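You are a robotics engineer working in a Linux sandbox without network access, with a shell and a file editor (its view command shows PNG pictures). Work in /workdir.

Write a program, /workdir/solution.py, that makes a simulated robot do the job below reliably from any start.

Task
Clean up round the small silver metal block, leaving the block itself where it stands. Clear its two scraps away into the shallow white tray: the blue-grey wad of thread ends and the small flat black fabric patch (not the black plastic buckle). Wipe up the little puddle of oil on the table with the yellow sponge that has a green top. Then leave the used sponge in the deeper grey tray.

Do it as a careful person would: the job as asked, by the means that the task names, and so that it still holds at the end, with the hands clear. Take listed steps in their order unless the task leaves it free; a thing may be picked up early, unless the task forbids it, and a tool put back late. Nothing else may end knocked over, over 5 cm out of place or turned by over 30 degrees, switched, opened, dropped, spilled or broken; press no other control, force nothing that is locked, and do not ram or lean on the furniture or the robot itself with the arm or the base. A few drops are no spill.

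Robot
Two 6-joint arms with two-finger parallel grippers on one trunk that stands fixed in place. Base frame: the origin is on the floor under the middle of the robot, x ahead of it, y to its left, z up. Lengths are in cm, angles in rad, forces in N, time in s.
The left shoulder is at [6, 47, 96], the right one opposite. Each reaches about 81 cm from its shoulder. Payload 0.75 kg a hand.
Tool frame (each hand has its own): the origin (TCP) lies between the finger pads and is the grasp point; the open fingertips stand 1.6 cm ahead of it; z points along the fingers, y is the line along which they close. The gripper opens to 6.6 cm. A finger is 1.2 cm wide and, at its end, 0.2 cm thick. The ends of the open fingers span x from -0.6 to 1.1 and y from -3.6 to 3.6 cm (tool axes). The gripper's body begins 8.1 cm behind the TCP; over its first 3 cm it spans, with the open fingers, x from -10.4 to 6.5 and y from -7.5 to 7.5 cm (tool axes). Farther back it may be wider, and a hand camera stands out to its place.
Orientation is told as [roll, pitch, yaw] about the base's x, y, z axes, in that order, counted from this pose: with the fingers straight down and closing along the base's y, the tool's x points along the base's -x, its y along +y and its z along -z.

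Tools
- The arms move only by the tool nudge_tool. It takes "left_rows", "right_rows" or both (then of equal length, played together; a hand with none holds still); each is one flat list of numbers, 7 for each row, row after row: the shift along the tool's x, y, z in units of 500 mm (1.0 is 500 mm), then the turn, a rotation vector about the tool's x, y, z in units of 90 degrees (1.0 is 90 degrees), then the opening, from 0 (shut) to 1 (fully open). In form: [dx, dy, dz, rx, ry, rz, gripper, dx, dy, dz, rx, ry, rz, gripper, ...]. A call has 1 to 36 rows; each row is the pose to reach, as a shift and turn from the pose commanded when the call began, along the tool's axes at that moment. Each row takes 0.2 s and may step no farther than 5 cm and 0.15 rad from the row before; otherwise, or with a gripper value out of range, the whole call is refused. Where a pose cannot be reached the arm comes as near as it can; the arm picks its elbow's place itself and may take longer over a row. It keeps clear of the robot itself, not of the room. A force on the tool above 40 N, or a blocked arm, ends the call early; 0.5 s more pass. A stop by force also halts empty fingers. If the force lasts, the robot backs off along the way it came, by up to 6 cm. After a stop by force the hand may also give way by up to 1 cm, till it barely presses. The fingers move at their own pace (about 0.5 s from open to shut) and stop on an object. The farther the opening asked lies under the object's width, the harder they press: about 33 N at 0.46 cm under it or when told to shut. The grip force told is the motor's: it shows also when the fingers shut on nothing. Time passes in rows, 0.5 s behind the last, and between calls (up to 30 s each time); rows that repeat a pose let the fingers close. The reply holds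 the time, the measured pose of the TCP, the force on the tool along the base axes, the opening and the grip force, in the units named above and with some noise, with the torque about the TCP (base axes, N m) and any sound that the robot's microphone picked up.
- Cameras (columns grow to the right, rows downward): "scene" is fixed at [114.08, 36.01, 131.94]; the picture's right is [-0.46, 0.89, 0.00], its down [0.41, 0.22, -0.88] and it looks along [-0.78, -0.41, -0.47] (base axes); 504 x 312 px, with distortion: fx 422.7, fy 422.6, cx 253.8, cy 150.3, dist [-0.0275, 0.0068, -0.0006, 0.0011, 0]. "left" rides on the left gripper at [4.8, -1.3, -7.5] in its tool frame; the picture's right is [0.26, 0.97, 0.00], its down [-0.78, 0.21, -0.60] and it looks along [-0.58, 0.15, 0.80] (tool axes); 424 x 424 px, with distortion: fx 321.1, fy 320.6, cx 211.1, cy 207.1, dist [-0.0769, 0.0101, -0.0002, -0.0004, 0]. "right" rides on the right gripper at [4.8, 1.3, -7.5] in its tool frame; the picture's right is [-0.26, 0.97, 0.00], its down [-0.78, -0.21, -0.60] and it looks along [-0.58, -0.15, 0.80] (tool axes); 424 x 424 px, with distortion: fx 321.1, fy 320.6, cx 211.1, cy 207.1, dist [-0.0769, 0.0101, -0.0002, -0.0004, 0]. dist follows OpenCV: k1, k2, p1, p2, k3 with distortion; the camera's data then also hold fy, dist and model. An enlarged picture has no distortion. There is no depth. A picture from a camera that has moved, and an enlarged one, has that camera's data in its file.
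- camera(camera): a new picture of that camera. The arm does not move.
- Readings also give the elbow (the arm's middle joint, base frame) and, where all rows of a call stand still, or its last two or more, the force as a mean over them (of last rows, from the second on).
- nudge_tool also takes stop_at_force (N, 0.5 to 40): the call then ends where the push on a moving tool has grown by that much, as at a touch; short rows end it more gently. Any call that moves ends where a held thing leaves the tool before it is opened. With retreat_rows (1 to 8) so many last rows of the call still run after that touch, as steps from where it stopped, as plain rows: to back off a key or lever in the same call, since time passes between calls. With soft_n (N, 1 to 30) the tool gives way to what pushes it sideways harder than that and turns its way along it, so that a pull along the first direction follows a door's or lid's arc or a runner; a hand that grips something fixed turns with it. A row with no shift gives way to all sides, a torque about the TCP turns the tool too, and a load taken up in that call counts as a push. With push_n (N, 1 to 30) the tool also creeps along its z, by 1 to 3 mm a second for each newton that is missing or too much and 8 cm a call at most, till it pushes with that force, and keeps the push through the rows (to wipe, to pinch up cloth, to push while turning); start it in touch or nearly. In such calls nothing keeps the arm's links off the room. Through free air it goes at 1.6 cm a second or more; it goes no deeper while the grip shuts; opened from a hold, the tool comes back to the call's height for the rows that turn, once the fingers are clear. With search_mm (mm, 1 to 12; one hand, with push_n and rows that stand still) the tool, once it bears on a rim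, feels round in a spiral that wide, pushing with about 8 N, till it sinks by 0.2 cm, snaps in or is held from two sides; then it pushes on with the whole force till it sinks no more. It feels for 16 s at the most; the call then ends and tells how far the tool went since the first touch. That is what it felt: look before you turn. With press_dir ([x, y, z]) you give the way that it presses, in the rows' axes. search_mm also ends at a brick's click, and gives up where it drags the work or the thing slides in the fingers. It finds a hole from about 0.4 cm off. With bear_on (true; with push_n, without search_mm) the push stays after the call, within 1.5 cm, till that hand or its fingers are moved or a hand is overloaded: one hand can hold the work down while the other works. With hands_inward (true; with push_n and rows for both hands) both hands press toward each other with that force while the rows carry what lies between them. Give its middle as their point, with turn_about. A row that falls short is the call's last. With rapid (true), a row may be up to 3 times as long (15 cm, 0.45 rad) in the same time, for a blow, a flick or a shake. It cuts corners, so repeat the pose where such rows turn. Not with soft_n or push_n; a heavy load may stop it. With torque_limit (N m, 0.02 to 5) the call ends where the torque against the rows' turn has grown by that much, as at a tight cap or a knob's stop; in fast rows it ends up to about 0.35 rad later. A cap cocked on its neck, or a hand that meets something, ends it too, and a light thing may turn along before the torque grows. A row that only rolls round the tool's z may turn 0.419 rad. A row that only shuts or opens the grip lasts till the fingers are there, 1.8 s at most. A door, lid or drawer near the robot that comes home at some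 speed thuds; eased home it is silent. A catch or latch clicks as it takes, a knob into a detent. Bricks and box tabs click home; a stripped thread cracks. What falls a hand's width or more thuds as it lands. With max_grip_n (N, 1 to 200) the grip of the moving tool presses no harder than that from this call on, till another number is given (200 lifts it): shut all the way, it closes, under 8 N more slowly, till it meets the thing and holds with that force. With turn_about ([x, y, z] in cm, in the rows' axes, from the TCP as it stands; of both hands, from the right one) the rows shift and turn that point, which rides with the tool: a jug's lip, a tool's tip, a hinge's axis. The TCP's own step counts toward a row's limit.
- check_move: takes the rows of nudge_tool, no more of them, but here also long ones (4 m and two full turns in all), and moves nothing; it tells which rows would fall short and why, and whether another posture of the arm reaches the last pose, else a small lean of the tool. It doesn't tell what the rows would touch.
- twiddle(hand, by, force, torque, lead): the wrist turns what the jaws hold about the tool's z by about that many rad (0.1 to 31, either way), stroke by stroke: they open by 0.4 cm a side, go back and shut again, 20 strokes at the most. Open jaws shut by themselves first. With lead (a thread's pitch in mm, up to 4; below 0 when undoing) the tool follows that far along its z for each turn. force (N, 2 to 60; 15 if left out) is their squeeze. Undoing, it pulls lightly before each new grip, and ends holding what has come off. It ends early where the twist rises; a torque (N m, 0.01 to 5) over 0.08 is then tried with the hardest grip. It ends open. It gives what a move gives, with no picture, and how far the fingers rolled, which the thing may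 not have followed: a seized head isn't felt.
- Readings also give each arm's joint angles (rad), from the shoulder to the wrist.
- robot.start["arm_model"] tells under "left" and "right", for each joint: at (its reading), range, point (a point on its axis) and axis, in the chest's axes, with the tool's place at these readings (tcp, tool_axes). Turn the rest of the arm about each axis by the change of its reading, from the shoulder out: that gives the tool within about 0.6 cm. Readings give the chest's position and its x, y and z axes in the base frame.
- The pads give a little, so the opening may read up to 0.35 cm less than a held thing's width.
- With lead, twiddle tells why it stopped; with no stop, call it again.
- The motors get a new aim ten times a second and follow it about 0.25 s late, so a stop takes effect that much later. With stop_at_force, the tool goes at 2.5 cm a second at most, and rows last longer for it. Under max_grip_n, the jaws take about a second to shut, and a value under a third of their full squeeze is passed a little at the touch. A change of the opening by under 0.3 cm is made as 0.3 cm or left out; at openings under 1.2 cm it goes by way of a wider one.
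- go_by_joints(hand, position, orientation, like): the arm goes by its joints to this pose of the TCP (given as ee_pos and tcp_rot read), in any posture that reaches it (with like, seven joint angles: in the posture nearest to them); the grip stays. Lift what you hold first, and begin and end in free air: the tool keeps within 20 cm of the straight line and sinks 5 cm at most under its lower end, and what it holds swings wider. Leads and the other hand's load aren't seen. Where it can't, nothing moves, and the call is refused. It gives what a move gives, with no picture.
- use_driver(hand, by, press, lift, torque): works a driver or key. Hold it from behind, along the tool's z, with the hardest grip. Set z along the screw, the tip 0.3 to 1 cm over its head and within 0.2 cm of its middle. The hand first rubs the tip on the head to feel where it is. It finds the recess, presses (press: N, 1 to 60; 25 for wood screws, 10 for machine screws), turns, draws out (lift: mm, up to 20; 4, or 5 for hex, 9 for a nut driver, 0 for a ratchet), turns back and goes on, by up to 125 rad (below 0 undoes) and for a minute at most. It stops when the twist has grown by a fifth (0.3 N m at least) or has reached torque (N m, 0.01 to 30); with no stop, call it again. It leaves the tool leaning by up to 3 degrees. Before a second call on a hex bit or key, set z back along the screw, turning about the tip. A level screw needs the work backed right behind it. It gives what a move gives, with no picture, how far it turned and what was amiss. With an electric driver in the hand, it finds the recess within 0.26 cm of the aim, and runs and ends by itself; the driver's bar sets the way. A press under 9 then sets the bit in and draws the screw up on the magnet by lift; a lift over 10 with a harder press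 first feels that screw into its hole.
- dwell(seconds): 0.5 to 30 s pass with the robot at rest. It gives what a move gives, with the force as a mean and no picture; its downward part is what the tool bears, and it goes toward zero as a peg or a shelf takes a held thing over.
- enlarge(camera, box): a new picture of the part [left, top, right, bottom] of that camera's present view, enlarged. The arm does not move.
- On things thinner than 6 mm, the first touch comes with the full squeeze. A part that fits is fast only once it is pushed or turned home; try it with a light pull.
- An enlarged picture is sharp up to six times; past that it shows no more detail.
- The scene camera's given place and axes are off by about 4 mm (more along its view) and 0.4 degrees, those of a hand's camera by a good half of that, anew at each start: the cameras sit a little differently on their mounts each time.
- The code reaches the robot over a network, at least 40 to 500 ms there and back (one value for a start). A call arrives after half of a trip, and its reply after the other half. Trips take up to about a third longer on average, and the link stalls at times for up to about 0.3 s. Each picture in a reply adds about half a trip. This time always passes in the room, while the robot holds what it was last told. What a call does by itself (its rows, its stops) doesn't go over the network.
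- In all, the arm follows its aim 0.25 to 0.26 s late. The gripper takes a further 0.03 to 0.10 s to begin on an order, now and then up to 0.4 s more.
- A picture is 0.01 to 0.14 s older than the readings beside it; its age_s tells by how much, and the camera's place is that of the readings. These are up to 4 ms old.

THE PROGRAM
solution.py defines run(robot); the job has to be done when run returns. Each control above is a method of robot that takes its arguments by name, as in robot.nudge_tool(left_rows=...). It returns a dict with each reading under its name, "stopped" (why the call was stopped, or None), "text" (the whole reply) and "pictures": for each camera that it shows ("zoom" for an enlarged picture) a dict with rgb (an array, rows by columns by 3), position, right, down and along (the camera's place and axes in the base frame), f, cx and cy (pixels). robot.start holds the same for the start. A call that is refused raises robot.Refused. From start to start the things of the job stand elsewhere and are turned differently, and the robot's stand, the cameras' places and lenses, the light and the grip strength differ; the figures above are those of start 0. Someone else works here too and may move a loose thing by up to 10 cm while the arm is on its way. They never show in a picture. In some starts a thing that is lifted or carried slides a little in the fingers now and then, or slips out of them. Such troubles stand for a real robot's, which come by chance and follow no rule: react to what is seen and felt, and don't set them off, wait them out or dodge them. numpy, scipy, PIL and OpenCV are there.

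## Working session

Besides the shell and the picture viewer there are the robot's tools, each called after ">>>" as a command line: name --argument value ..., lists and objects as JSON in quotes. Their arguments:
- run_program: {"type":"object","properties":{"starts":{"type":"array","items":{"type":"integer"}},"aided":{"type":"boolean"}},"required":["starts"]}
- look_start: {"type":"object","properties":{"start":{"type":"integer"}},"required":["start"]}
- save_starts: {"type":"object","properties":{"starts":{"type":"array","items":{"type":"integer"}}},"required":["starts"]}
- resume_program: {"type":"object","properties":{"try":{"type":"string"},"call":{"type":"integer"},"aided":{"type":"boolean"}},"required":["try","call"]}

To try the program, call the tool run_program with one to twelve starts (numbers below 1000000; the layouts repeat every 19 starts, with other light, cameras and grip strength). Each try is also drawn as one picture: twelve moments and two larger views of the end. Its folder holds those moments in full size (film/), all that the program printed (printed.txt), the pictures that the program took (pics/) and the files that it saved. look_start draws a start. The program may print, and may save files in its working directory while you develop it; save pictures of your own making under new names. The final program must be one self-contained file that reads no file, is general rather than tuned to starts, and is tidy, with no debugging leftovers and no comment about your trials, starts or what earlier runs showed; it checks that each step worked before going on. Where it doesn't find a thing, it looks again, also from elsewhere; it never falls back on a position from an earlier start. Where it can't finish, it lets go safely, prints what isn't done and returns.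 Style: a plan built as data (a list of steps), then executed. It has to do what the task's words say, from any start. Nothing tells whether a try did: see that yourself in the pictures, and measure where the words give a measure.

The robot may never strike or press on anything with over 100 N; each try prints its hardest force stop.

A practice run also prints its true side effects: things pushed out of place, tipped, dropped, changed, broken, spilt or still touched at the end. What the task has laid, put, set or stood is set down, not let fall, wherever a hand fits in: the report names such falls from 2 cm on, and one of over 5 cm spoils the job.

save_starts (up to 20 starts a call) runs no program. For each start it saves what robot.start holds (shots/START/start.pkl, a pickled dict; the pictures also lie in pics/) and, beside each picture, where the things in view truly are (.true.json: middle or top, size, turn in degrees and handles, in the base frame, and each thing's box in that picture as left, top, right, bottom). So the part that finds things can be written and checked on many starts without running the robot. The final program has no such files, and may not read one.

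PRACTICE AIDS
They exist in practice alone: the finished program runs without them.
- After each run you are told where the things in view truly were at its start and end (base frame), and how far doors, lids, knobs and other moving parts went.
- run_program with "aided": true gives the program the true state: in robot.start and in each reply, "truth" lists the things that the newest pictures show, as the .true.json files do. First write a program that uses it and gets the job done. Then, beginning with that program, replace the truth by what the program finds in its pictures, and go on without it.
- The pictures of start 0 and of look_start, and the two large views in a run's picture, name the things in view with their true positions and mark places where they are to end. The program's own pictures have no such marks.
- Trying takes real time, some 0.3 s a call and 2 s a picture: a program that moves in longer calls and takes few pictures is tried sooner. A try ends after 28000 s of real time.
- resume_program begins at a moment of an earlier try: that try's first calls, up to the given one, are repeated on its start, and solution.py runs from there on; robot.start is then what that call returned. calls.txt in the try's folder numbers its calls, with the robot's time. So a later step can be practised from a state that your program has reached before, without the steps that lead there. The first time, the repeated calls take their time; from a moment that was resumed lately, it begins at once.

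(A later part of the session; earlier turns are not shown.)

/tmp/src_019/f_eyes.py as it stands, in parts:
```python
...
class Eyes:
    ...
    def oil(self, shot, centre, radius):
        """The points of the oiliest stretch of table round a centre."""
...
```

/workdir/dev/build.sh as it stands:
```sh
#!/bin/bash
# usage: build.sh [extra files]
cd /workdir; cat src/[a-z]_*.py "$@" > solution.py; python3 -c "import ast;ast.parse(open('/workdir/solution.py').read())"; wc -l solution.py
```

View /tmp/ends.png

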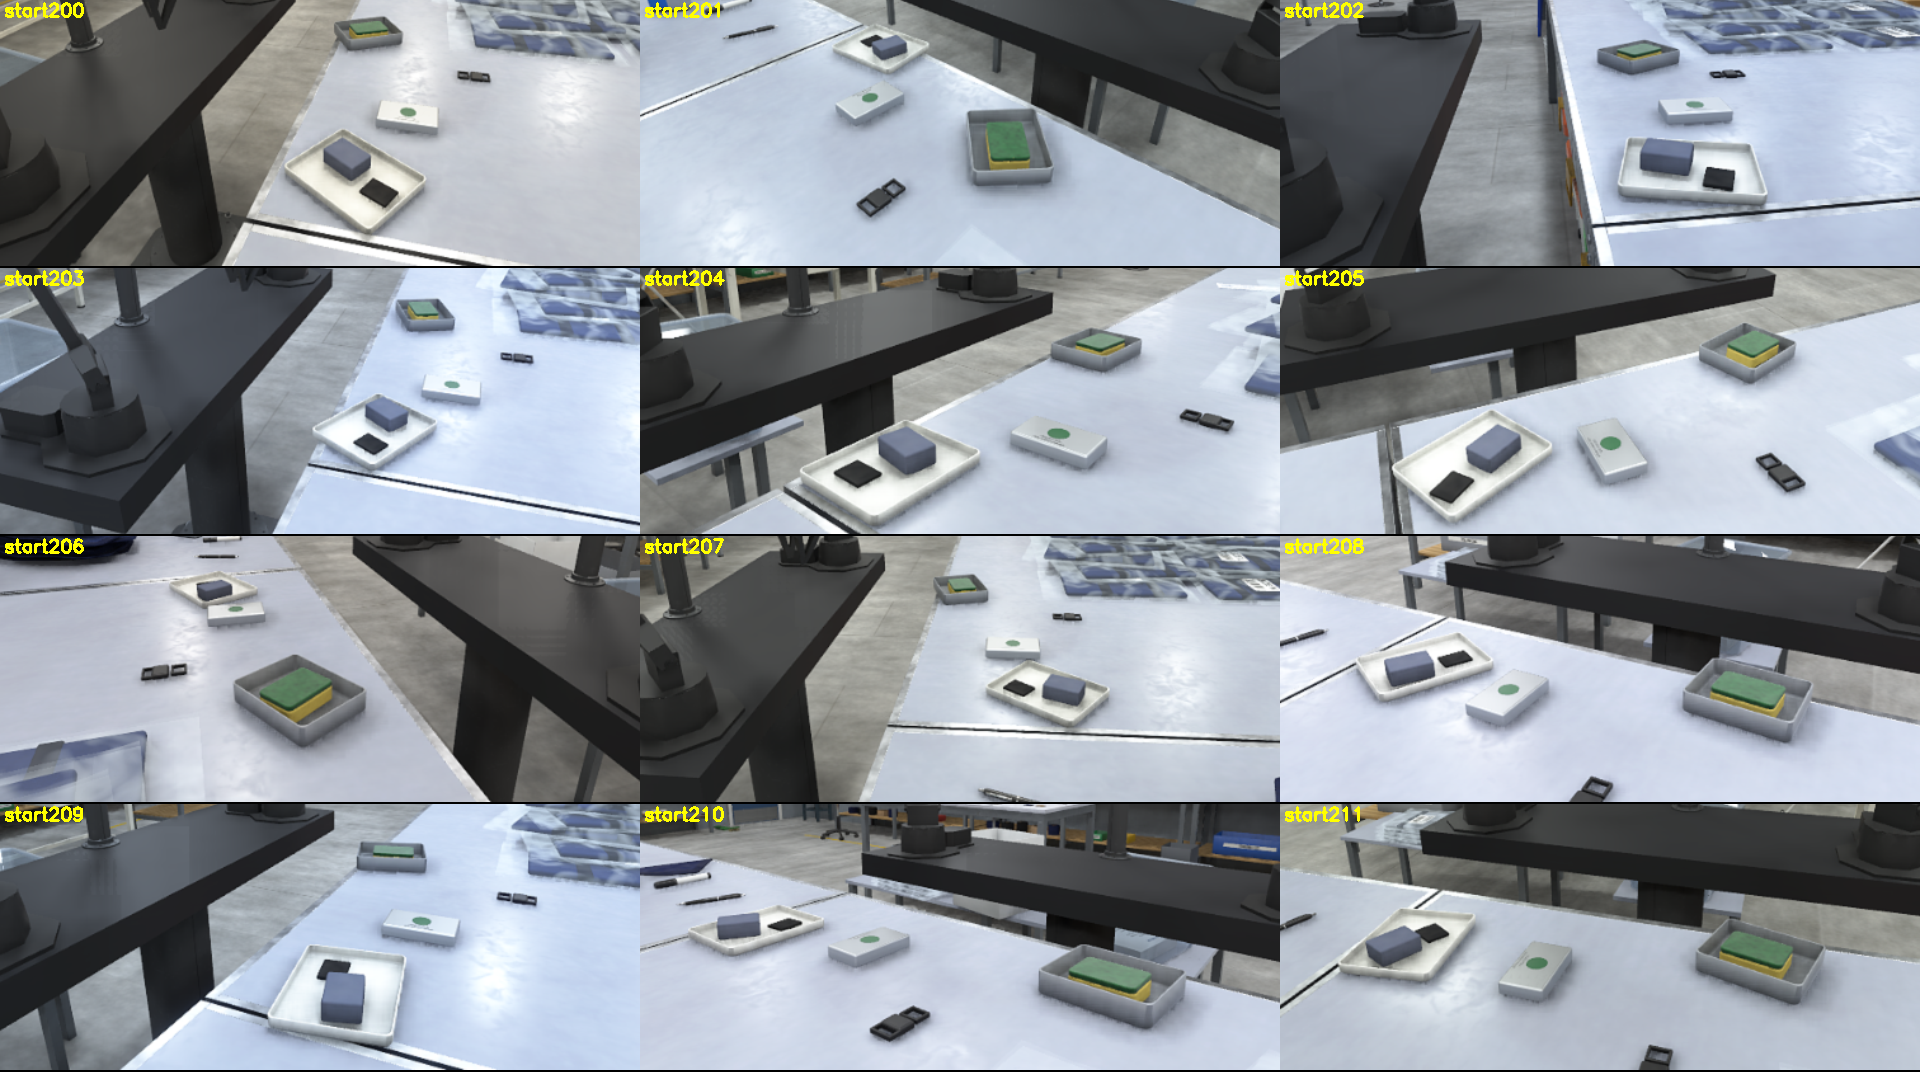

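View /workdir/runs/020_start206/film.png

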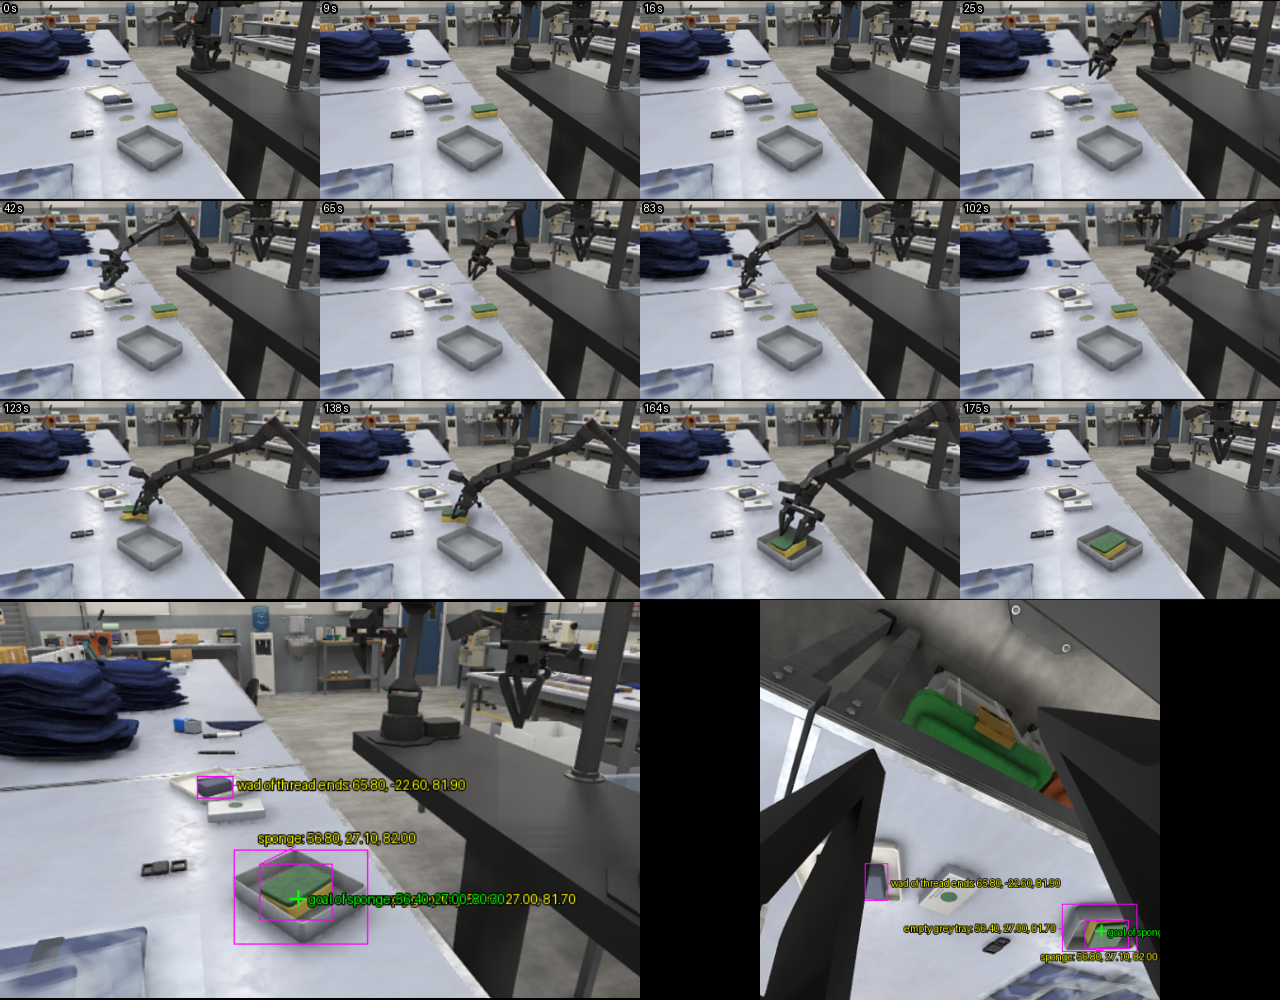

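```bash
cd /workdir && cat dev/sheet.py; tail -22 runs/020_start206/calls.txt | cut -c1-200; ls runs/020_start206/pics | grep png | tr '\n' ' '; echo; head -5 runs/020_start202/calls.txt | cut -c1-300; cut -c1-60 runs/020_start202/calls.txt | awk '{print}' | sed -n 60,166p | paste - - 
```

```text
import sys
from PIL import Image, ImageDraw
def sheet(files,out,cols=3,scale=1.0):
    ims=[Image.open(f).convert('RGB') if isinstance(f,str) else Image.fromarray(f) for f in files]
    ims=[i.resize((int(i.width*scale),int(i.height*scale)),Image.LANCZOS) for i in ims]
    w=max(i.width for i in ims);h=max(i.height for i in ims)
    W=Image.new('RGB',(w*min(cols,len(ims)),h*((len(ims)+cols-1)//cols)))
    for j,i in enumerate(ims):
        W.paste(i,(w*(j%cols),h*(j//cols)))
        ImageDraw.Draw(W).text((w*(j%cols)+3,h*(j//cols)+2),files[j].split('/')[-1] if isinstance(files[j],str) else str(j),fill=(255,0,0))
    W.save(out)
if __name__=='__main__':
    sheet(sys.argv[4:],sys.argv[1],int(sys.argv[2]),float(sys.argv[3]))
101 154.9 s nudge_tool
102 156.2 s nudge_tool
103 157.7 s nudge_tool
104 158.6 s nudge_tool
105 159.6 s nudge_tool
106 160.9 s nudge_tool
107 162.6 s nudge_tool
108 163.6 s nudge_tool
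109 164.9 s nudge_tool
110 166.3 s nudge_tool
111 167.6 s nudge_tool
112 168.8 s nudge_tool
113 174.2 s nudge_tool
114 174.2 s enlarge
115 174.3 s enlarge
116 174.5 s enlarge
117 174.6 s enlarge
118 174.8 s enlarge
119 174.9 s enlarge
120 175.1 s enlarge
121 175.3 s camera
122 175.4 s enlarge
000_left.png 000_right.png 000_scene.png 004_scene.png 005_zoom.png 006_scene.png 007_zoom.png 008_scene.png 009_zoom.png 010_scene.png 011_zoom.png 012_scene.png 013_zoom.png 014_zoom.png 015_zoom.png 016_scene.png 017_zoom.png 018_left.png 019_right.png 022_right.png 024_right.png 026_right.png 033_zoom.png 037_zoom.png 047_zoom.png 050_right.png 052_right.png 054_right.png 059_zoom.png 064_zoom.png 072_zoom.png 073_scene.png 074_zoom.png 075_zoom.png 078_left.png 080_left.png 082_left.png 111_zoom.png 112_zoom.png 116_zoom.png 136_zoom.png 137_zoom.png 138_zoom.png 139_zoom.png 140_zoom.png 141_zoom.png 142_zoom.png 143_scene.png 144_zoom.png 
1 4.2 s nudge_tool
2 7.8 s nudge_tool
3 8.0 s camera
4 8.9 s enlarge
5 9.5 s camera
60 100.3 s enlarge	61 111.6 s nudge_tool
62 111.7 s camera	63 113.4 s nudge_tool
64 113.5 s camera	65 115.6 s nudge_tool
66 115.7 s camera	67 117.2 s nudge_tool
68 118.6 s nudge_tool	69 119.8 s nudge_tool
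70 121.2 s nudge_tool	71 123.4 s nudge_tool
72 124.9 s nudge_tool	73 127.7 s nudge_tool
74 129.7 s nudge_tool	75 130.9 s nudge_tool
76 135.5 s nudge_tool	77 137.0 s nudge_tool
78 138.3 s nudge_tool	79 139.4 s nudge_tool
80 140.4 s nudge_tool	81 141.4 s nudge_tool
82 142.4 s nudge_tool	83 143.3 s nudge_tool
84 144.3 s nudge_tool	85 152.3 s nudge_tool
86 153.1 s nudge_tool	87 154.5 s nudge_tool
88 155.5 s nudge_tool	89 157.5 s nudge_tool
90 157.6 s enlarge	91 165.0 s nudge_tool
92 166.4 s nudge_tool	93 167.8 s nudge_tool
94 169.0 s nudge_tool	95 170.2 s nudge_tool
96 171.2 s nudge_tool	97 172.2 s nudge_tool
98 173.2 s nudge_tool	99 174.2 s nudge_tool
100 182.0 s nudge_tool	101 182.8 s nudge_tool
102 184.2 s nudge_tool	103 185.3 s nudge_tool
104 186.3 s nudge_tool	105 188.3 s nudge_tool
106 188.5 s enlarge	107 191.5 s nudge_tool
108 193.3 s nudge_tool	109 194.3 s nudge_tool
110 195.7 s nudge_tool	111 196.7 s nudge_tool
112 197.9 s nudge_tool	113 198.9 s nudge_tool
114 200.3 s nudge_tool	115 201.7 s nudge_tool
116 202.7 s nudge_tool	117 204.1 s nudge_tool
118 210.1 s nudge_tool	119 211.4 s nudge_tool
120 212.8 s nudge_tool	121 213.8 s nudge_tool
122 220.1 s nudge_tool	123 220.2 s enlarge
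124 226.3 s nudge_tool	125 226.4 s camera
126 228.1 s nudge_tool	127 228.2 s camera
128 230.3 s nudge_tool	129 230.4 s camera
130 231.9 s nudge_tool	131 233.3 s nudge_tool
132 234.7 s nudge_tool	133 237.1 s nudge_tool
134 238.5 s nudge_tool	135 239.7 s nudge_tool
136 242.5 s nudge_tool	137 242.6 s enlarge
138 245.9 s nudge_tool	139 249.1 s nudge_tool
140 249.2 s enlarge	141 250.9 s nudge_tool
142 252.3 s nudge_tool	143 253.3 s nudge_tool
144 254.3 s nudge_tool	145 255.7 s nudge_tool
146 257.1 s nudge_tool	147 258.7 s nudge_tool
148 260.0 s nudge_tool	149 261.0 s nudge_tool
150 262.4 s nudge_tool	151 264.6 s nudge_tool
152 265.5 s nudge_tool	153 266.9 s nudge_tool
154 268.4 s nudge_tool	155 269.8 s nudge_tool
156 271.2 s nudge_tool	157 277.6 s nudge_tool
158 277.7 s enlarge	159 277.9 s enlarge
160 278.1 s enlarge	161 278.3 s enlarge
162 278.5 s enlarge	163 278.7 s enlarge
164 278.9 s enlarge	165 279.1 s camera
166 279.2 s enlarge	
```

```bash
cd /workdir && cat dev/t43.py; cat runs/020_start206/pics/144_zoom.json
```

```text
from lib import *
ims=[]
for run in sorted(glob.glob('/workdir/runs/018_*')):
    c=[int(l.split()[0]) for l in open(run+'/dbg.txt') if ' OIL ' in l]; L=pickle.load(open(run+'/log.pkl','rb'))
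    ims.append(np.hstack([cv2.resize(next(iter(L[k][2]['pictures'].values()))['rgb'],(320,200)) for k in (c[1],c[-1])]))
    cv2.putText(ims[-1],run[-3:],(4,16),0,.6,(255,0,0),2)
cv2.imwrite('/tmp/s.png',np.vstack([np.hstack(ims[i:i+3]) for i in range(0,12,3)])[...,::-1])
{"position": [68.43, 83.93, 119.19], "right": [-0.964, 0.2657, 0.0], "down": [0.0953, 0.3458, -0.9335], "along": [-0.2481, -0.8999, -0.3587], "f": 1736.2, "cx": 517.3, "cy": -8.1, "age_s": 0.049}
```

```bash
cd /workdir && cat > dev/oil.py <<'EOF'
# before/after crops of the puddle's place from a clean run's own pictures
import sys,glob,json,cv2,numpy as np
ims=[]
for run in sorted(glob.glob(f'/workdir/runs/{sys.argv[1]}_*')):
    z=sorted(glob.glob(run+'/pics/*_zoom.png')); last=z[-1]; J=json.load(open(last[:-3]+'json'))
    key=lambda j:np.array([j['f'],j['cx'],j['cy']])
    first=next(f for f in z if np.abs(key(json.load(open(f[:-3]+'json')))-key(J)).max()<25)
    im=np.hstack([cv2.resize(cv2.imread(f),(320,200),interpolation=cv2.INTER_AREA) for f in (first,last)])
    cv2.putText(im,run.split('start')[-1]+' '+first[-12:-9]+'>'+last[-12:-9],(4,16),0,.55,(0,0,255),2); ims.append(im)
ims+=[ims[0]*0]*(-len(ims)%3)
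cv2.imwrite('/tmp/oil.png',np.vstack([np.hstack(ims[i:i+3]) for i in range(0,len(ims),3)]))
EOF
python3 dev/oil.py 020; R=runs/020_start206/pics; python3 dev/sheet.py /tmp/s.png 3 1.0 $R/059_zoom.png $R/064_zoom.png $R/072_zoom.png $R/138_zoom.png $R/141_zoom.png $R/142_zoom.png
```

```text
(no output)
```

View /tmp/oil.png

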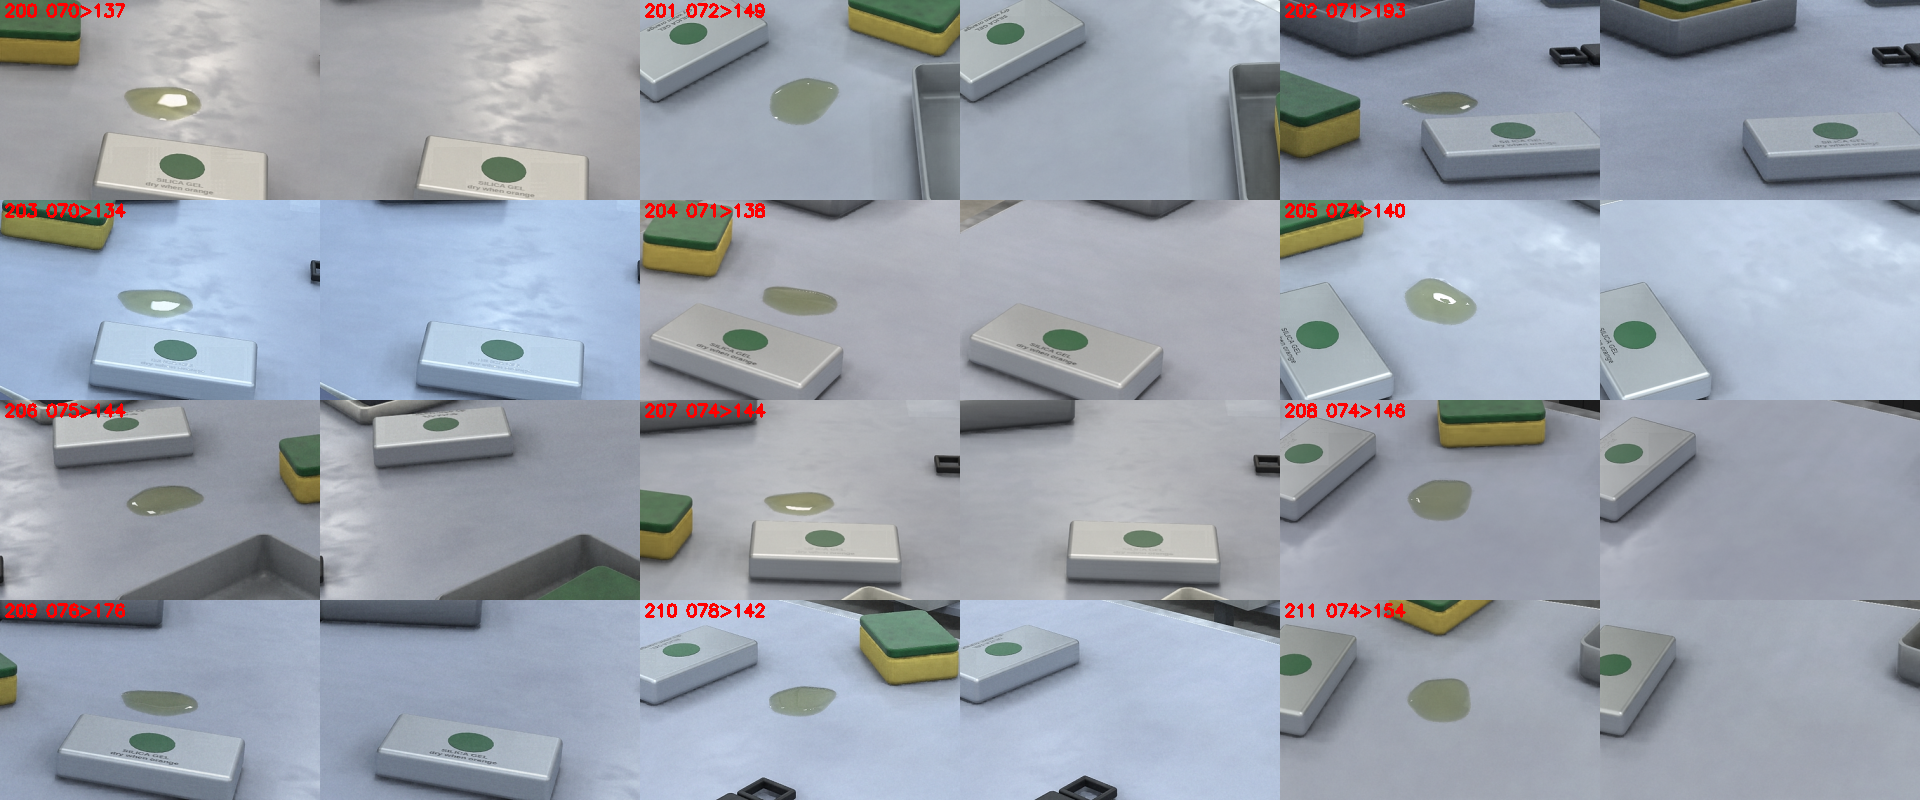

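View /tmp/s.png

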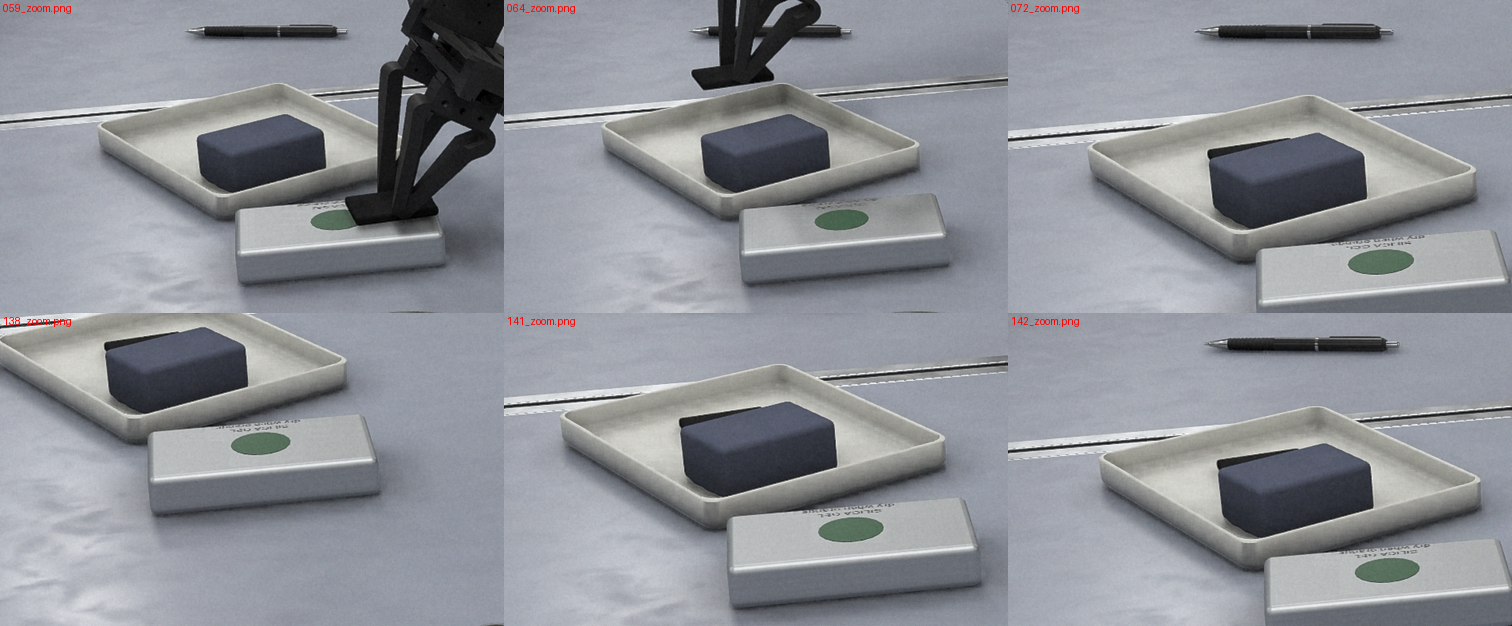

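View /workdir/runs/020_start202/film.png

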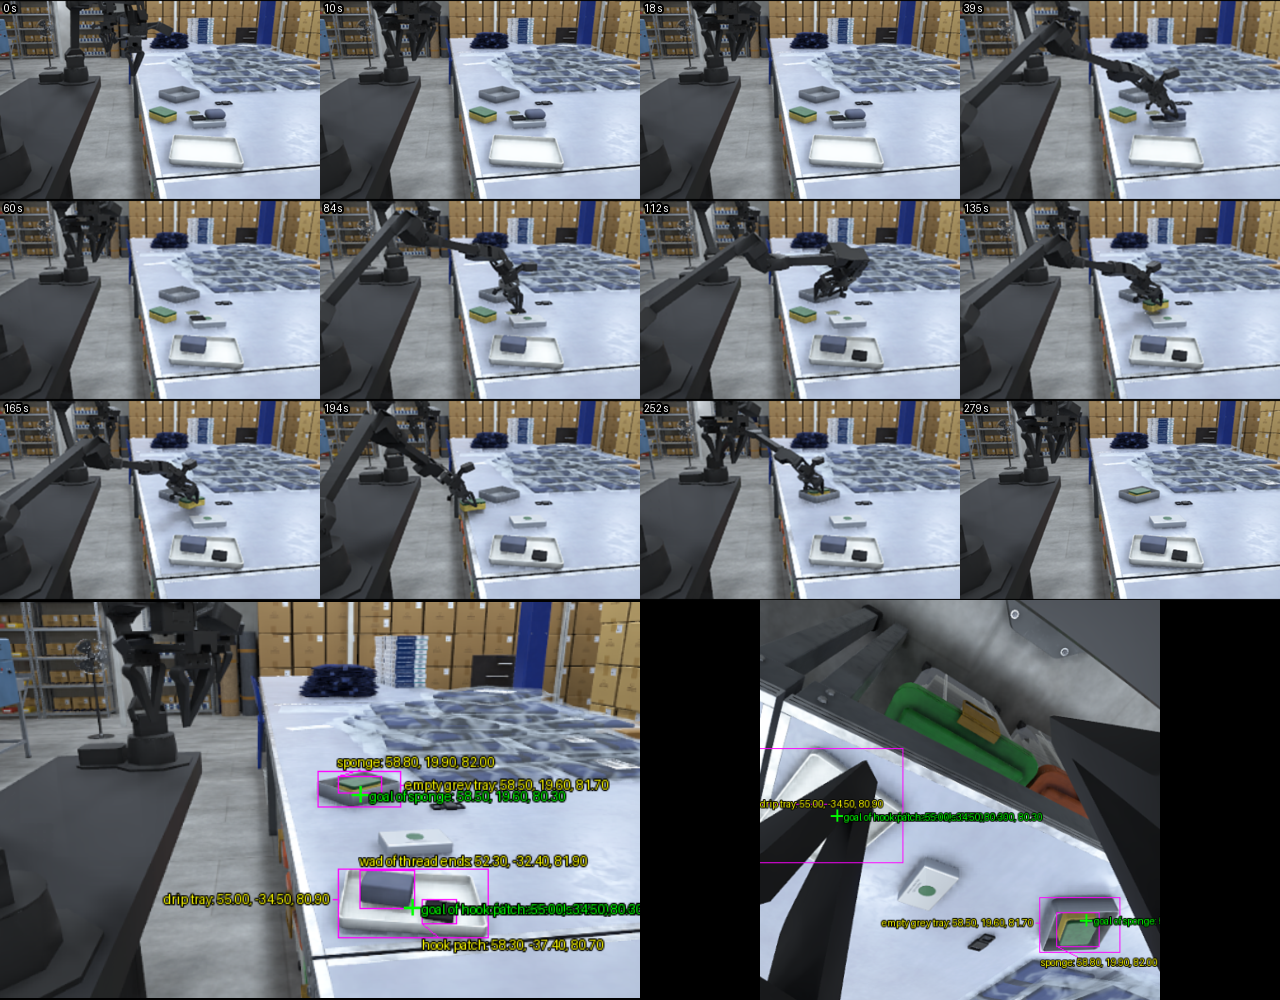

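```bash
cd /workdir && cp solution.py /tmp/final_020.py && cat dev/wrap.py && cat dev/ex_slip.py && dev/build.sh dev/wrap.py
```

```text
# ======== development wrapper
import pickle, time, traceback
np.set_printoptions(precision=2, suppress=True, linewidth=220)
DBG = []; LOG = []; INFO = {}; STATE = {'depth': 0}
def dbg(*a): DBG.append(' '.join(str(x) for x in a))
class Logged:
    def __init__(s, r): s.r = r; s.start = r.start; s.Refused = r.Refused; LOG.append(('start', {}, r.start)); s.truth = r.start.get('truth', []); STATE['r'] = s
    def __getattr__(s, n):
        def f(**kw):
            o = getattr(s.r, n)(**kw); LOG.append((n, kw, o)); s.truth = o.get('truth', [])
            return o
        return f
NAMES = {'wad': 'wad', 'patch': 'patch', 'sponge': 'sponge', 'white tray': 'drip tray', 'grey tray': 'grey tray', 'block': 'cassette'}
def tru(name):
    t = [t for t in STATE['r'].truth if NAMES[name] in t['name'] and 'centre' in t] or [t for t in STATE['r'].truth if name in t['name'] and 'centre' in t]
    if t and 'corners' in t[0]:
        c = np.array(t[0]['corners']); d = c[:, None] - c[None]; k = np.argsort(np.linalg.norm(d[0], axis=1))[2]
        return f"T{t[0]['centre']}y{np.degrees(np.arctan2(d[0, k, 1], d[0, k, 0])):.0f}^{t[0]['top_z']}"
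    return f"T{t[0]['centre']}y{t[0].get('yaw', '')}t{t[0].get('tilt', '')}" if t else ''
def draw(shot, world, seen=(), text='', points=None):
    im = np.uint8(np.clip(shot.rgb * 190, 0, 255)).copy(); im[shot.hidden > 0] = np.uint8(im[shot.hidden > 0] * 0.8) + np.uint8([0, 0, 30])
    for n in world.lying:
        if shot.depth(world.body(n)).min() < 1: continue
        for e in world.kinds[n].edges:
            X, N = shot.outline(placed(e.points, world[n]), e.side, 60)
            for u in shot.project(X): cv2.circle(im, tuple(np.clip(u, -999, 999).round().astype(int).tolist()), 1, (0, 255, 0) if n in seen else (255, 0, 0), -1)
    if points is not None and len(points):
        for u in shot.project(points[::3]): cv2.circle(im, tuple(np.clip(u, -999, 999).round().astype(int).tolist()), 0, (255, 0, 255), -1)
    cv2.putText(im, text, (60, 14), 0, .5, (255, 255, 0), 1)
    return im
WORLDS = {}
def keep(w):
    import copy
    d = copy.deepcopy({k: v for k, v in w.__dict__.items() if k != 'kinds'}); d['squeezed'] = w.kinds['wad'] is SQUEEZED_WAD; d['intray'] = w.kinds['sponge'] is SPONGE_IN_TRAY; WORLDS.setdefault(len(LOG) - 1, d)
def save_pic(im): cv2.imwrite('d%03d.jpg' % (len(LOG) - 1), im[..., ::-1])
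def _patch():
    om, ou, olook, oad, osend, oline, otrack, oshot, ooil = Eyes.match, World.update, Eyes.look, Eyes.adopt, Arm.send, Arm.line, Eyes.track, Eyes.shot, Eyes.oil
    def shot(s, *a): keep(s.world); STATE['shot'] = oshot(s, *a); STATE['seen'] = []; return STATE['shot']
    def track(s, shot, name, d):
        ok = otrack(s, shot, name, d); STATE['seen'] += [name] * ok
        return ok
    def match(s, shot, kind, d, score, pose):
        f = shot.fit(kind, pose) if score > 0.1 else None; name = next(n for n in KINDS if KINDS[n].colour == kind.colour)
        INFO[name] = INFO.get(name, name[:5]) + f' {"*" * (kind is not KINDS[name])}{score:.2f}' + (f'/{f.quality:.2f}/{f.seen:.1f}' if f else ''); return om(shot, kind, d, score, pose)
    def upd(s, predict, names, measured, noise):
        v, sl = s.linearised(predict, names); n = measured - v; c = n @ np.linalg.solve(sl @ s.covariance @ sl.T + noise, n)
        INFO[names[0]] = INFO.get(names[0], '') + f' x{c:.0f}'; return ou(s, predict, names, measured, noise)
    def look(s, h, name=None):
        INFO.clear(); w = s.world; rel = lambda: w[name][:3] - w.tool(h)[0] if name in w.lying else 0
        b = rel(); ok = olook(s, h, name)
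        dbg(len(LOG) - 1, 'look', h[0], name, ok, ' | '.join(INFO.values()), *([f'rel {rel() - b}', w[name], tru(name)] if name else []))
        save_pic(draw(STATE['shot'], w, STATE['seen'], str(len(LOG) - 1))); return ok
    def adopt(s, name, ss):
        INFO.clear(); ok = oad(s, name, ss); dbg(len(LOG) - 1, 'adopt', name, ok, *INFO.values(), s.world[name] if ok else '', tru(name))
        save_pic(draw(STATE['shot'], s.world, [name] * int(ok), str(len(LOG) - 1))); return ok
    def oil(s, shot, c, r):
        p = ooil(s, shot, c, r); dbg(len(LOG) - 1, 'OIL', f'{len(p) * OIL_GRID ** 2:.1f}', p.mean(0) if len(p) else '')
        save_pic(draw(shot, s.world, (), str(len(LOG) - 1), p)); return p
    def send(s, rows, **o):
        try: return osend(s, rows, **o)
        finally:
            l = LOG[-1][2]; h = s.hand; g = getattr(s, 'goal', None); s.goal = None; n = STATE.get('name')
            dbg(len(LOG) - 1, f"t{l['time_s']:.0f}", h[0], len(rows), s.pose[0], 'err' if g else '', s.pose[0] - g[0] if g else '',
                f"F{np.linalg.norm(l[h + '_wrist_force']):.0f}", 'w', l[h + '_grip_width'], l[h + '_gripper_force'], f'st {strain(s.world.joints[h]):.2f}', tru(n) if n else '', l['stopped'] or '', *[f'{k}:{v}' for k, v in l.items() if 'reach' in k or 'sound' in k])
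    def line(s, *p, **k): s.goal = p[-1]; return oline(s, *p, **k)
    Eyes.match, World.update, Eyes.look, Eyes.adopt, Arm.send, Arm.line, Eyes.track, Eyes.shot, Eyes.oil = match, upd, look, adopt, send, line, track, shot, oil
    def traced(name):
        f = getattr(Job, name)
        def g(s, *a):
            if name == 'pick': STATE['name'] = a[0]
            short = [x if not isinstance(x, (list, Arm)) else '..' for x in a]
            if name == 'pick' and a[1]: short = [a[0], f'cost {a[1].cost:.2f} {a[1].hand} turn {a[1].turn / DEG:.0f} tilt {a[1].tilt / DEG:.0f}']
            dbg('##', name, *(short if name != 'straddle' else []))
            try: out = f(s, *a)
            except Trouble as t: dbg('!!', name, t); raise
            return out
        setattr(Job, name, g)
    for name in ('pick', 'straddle', 'carry', 'put', 'locate', 'look_round', 'free_hands'): traced(name)
_patch()
def finish():
    open('dbg.txt', 'w').write('\n'.join(DBG) + '\n'); pickle.dump(LOG, open('log.pkl', 'wb')); pickle.dump(WORLDS, open('worlds.pkl', 'wb'))
_run = run
def run(robot):
    try: _run(Logged(robot))
    except Exception:
        dbg(traceback.format_exc()); print(traceback.format_exc()[-700:])
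    finally: finish()


# ======== forced drops
def _slips():
    rng = {}; done = set(); ocarry = Job.carry
    def carry(s, pose):
        STATE['carrying'] = s.hold.name
        try: return ocarry(s, pose)
        finally: STATE['carrying'] = None
    Job.carry = carry
    def nudge(s, **kw):
        r = rng.setdefault('r', np.random.default_rng(int(abs(s.start['pictures']['scene']['position'][0]) * 1000)))
        key = next(k for k in kw if k.endswith('_rows')); rows = np.reshape(kw[key], (-1, 7)); name = STATE.get('carrying')
        call = lambda rows, **o: Logged.__getattr__(s, 'nudge_tool')(**{key: [float(v) for v in np.ravel(rows)]}, **o)
        if name and name not in done and np.linalg.norm(rows[-1, :3]) * 50 > 8 and rows[-1, 6] == 0 and (name != 'sponge' or r.random() < .5):
            done.add(name); k = int(r.integers(1, len(rows)))
            call(rows[:k]); call([[0] * 6 + [1]] * 5); o = dict(call([[0] * 6 + [0]]))
            dbg('>> DROP', name, k, len(rows), tru(name)); print('DROP', name, [t for t in s.truth if name in t['name'] and 'centre' in t][:1])
            o['stopped'] = 'the held thing left the tool'; return o
        return Logged.__getattr__(s, 'nudge_tool')(**kw)
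    Logged.nudge_tool = nudge
_slips()
1693 solution.py
```

>>> run_program --starts '[202]' --aided true

```text
start 202: the program ran to its end; ended at 268 s after 158 calls; force stops 0; side effects: none; picture: runs/021_start202/film.png
truly, at the start (base frame, cm): wad of thread ends middle [64.8, -14.0, 83.7], turned 0.0 degrees; drip tray top [55.0, -34.5, 80.3], turned 165.0 degrees; hook patch middle [58.5, -14.0, 82.5], turned 0.0 degrees; sponge middle [46.9, -6.5, 81.6]; empty grey tray top [58.5, 19.6, 80.3], turned 120.0 degrees; drip tray middle [55.0, -34.5, 80.9], turned 165.0 degrees; silica gel cassette middle [62.0, -14.0, 81.1], turned 0.0 degrees; empty grey tray middle [58.5, 19.6, 81.7], turned 120.0 degrees
truly, at the end (base frame, cm): wad of thread ends middle [52.1, -32.9, 81.9]; drip tray top [55.0, -34.5, 80.3], turned 165.0 degrees; hook patch middle [58.4, -37.4, 80.7], turned 64.0 degrees; sponge middle [58.6, 19.9, 82.0], turned -150.0 degrees; empty grey tray top [58.5, 19.6, 80.3], turned 120.0 degrees; drip tray middle [55.0, -34.5, 80.9], turned 165.0 degrees; empty grey tray middle [58.5, 19.6, 81.7], turned 120.0 degrees
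truly, parts that move: first tote near latch turns from 0 (shut) to 75 (open) degrees: -0 at the start, -0 to -0 on the way, -0 at the end; second tote near latch turns from 0 (shut) to 75 (open) degrees: -0 at the start, -0 to -0 on the way, -0 at the end
The job is done.
```

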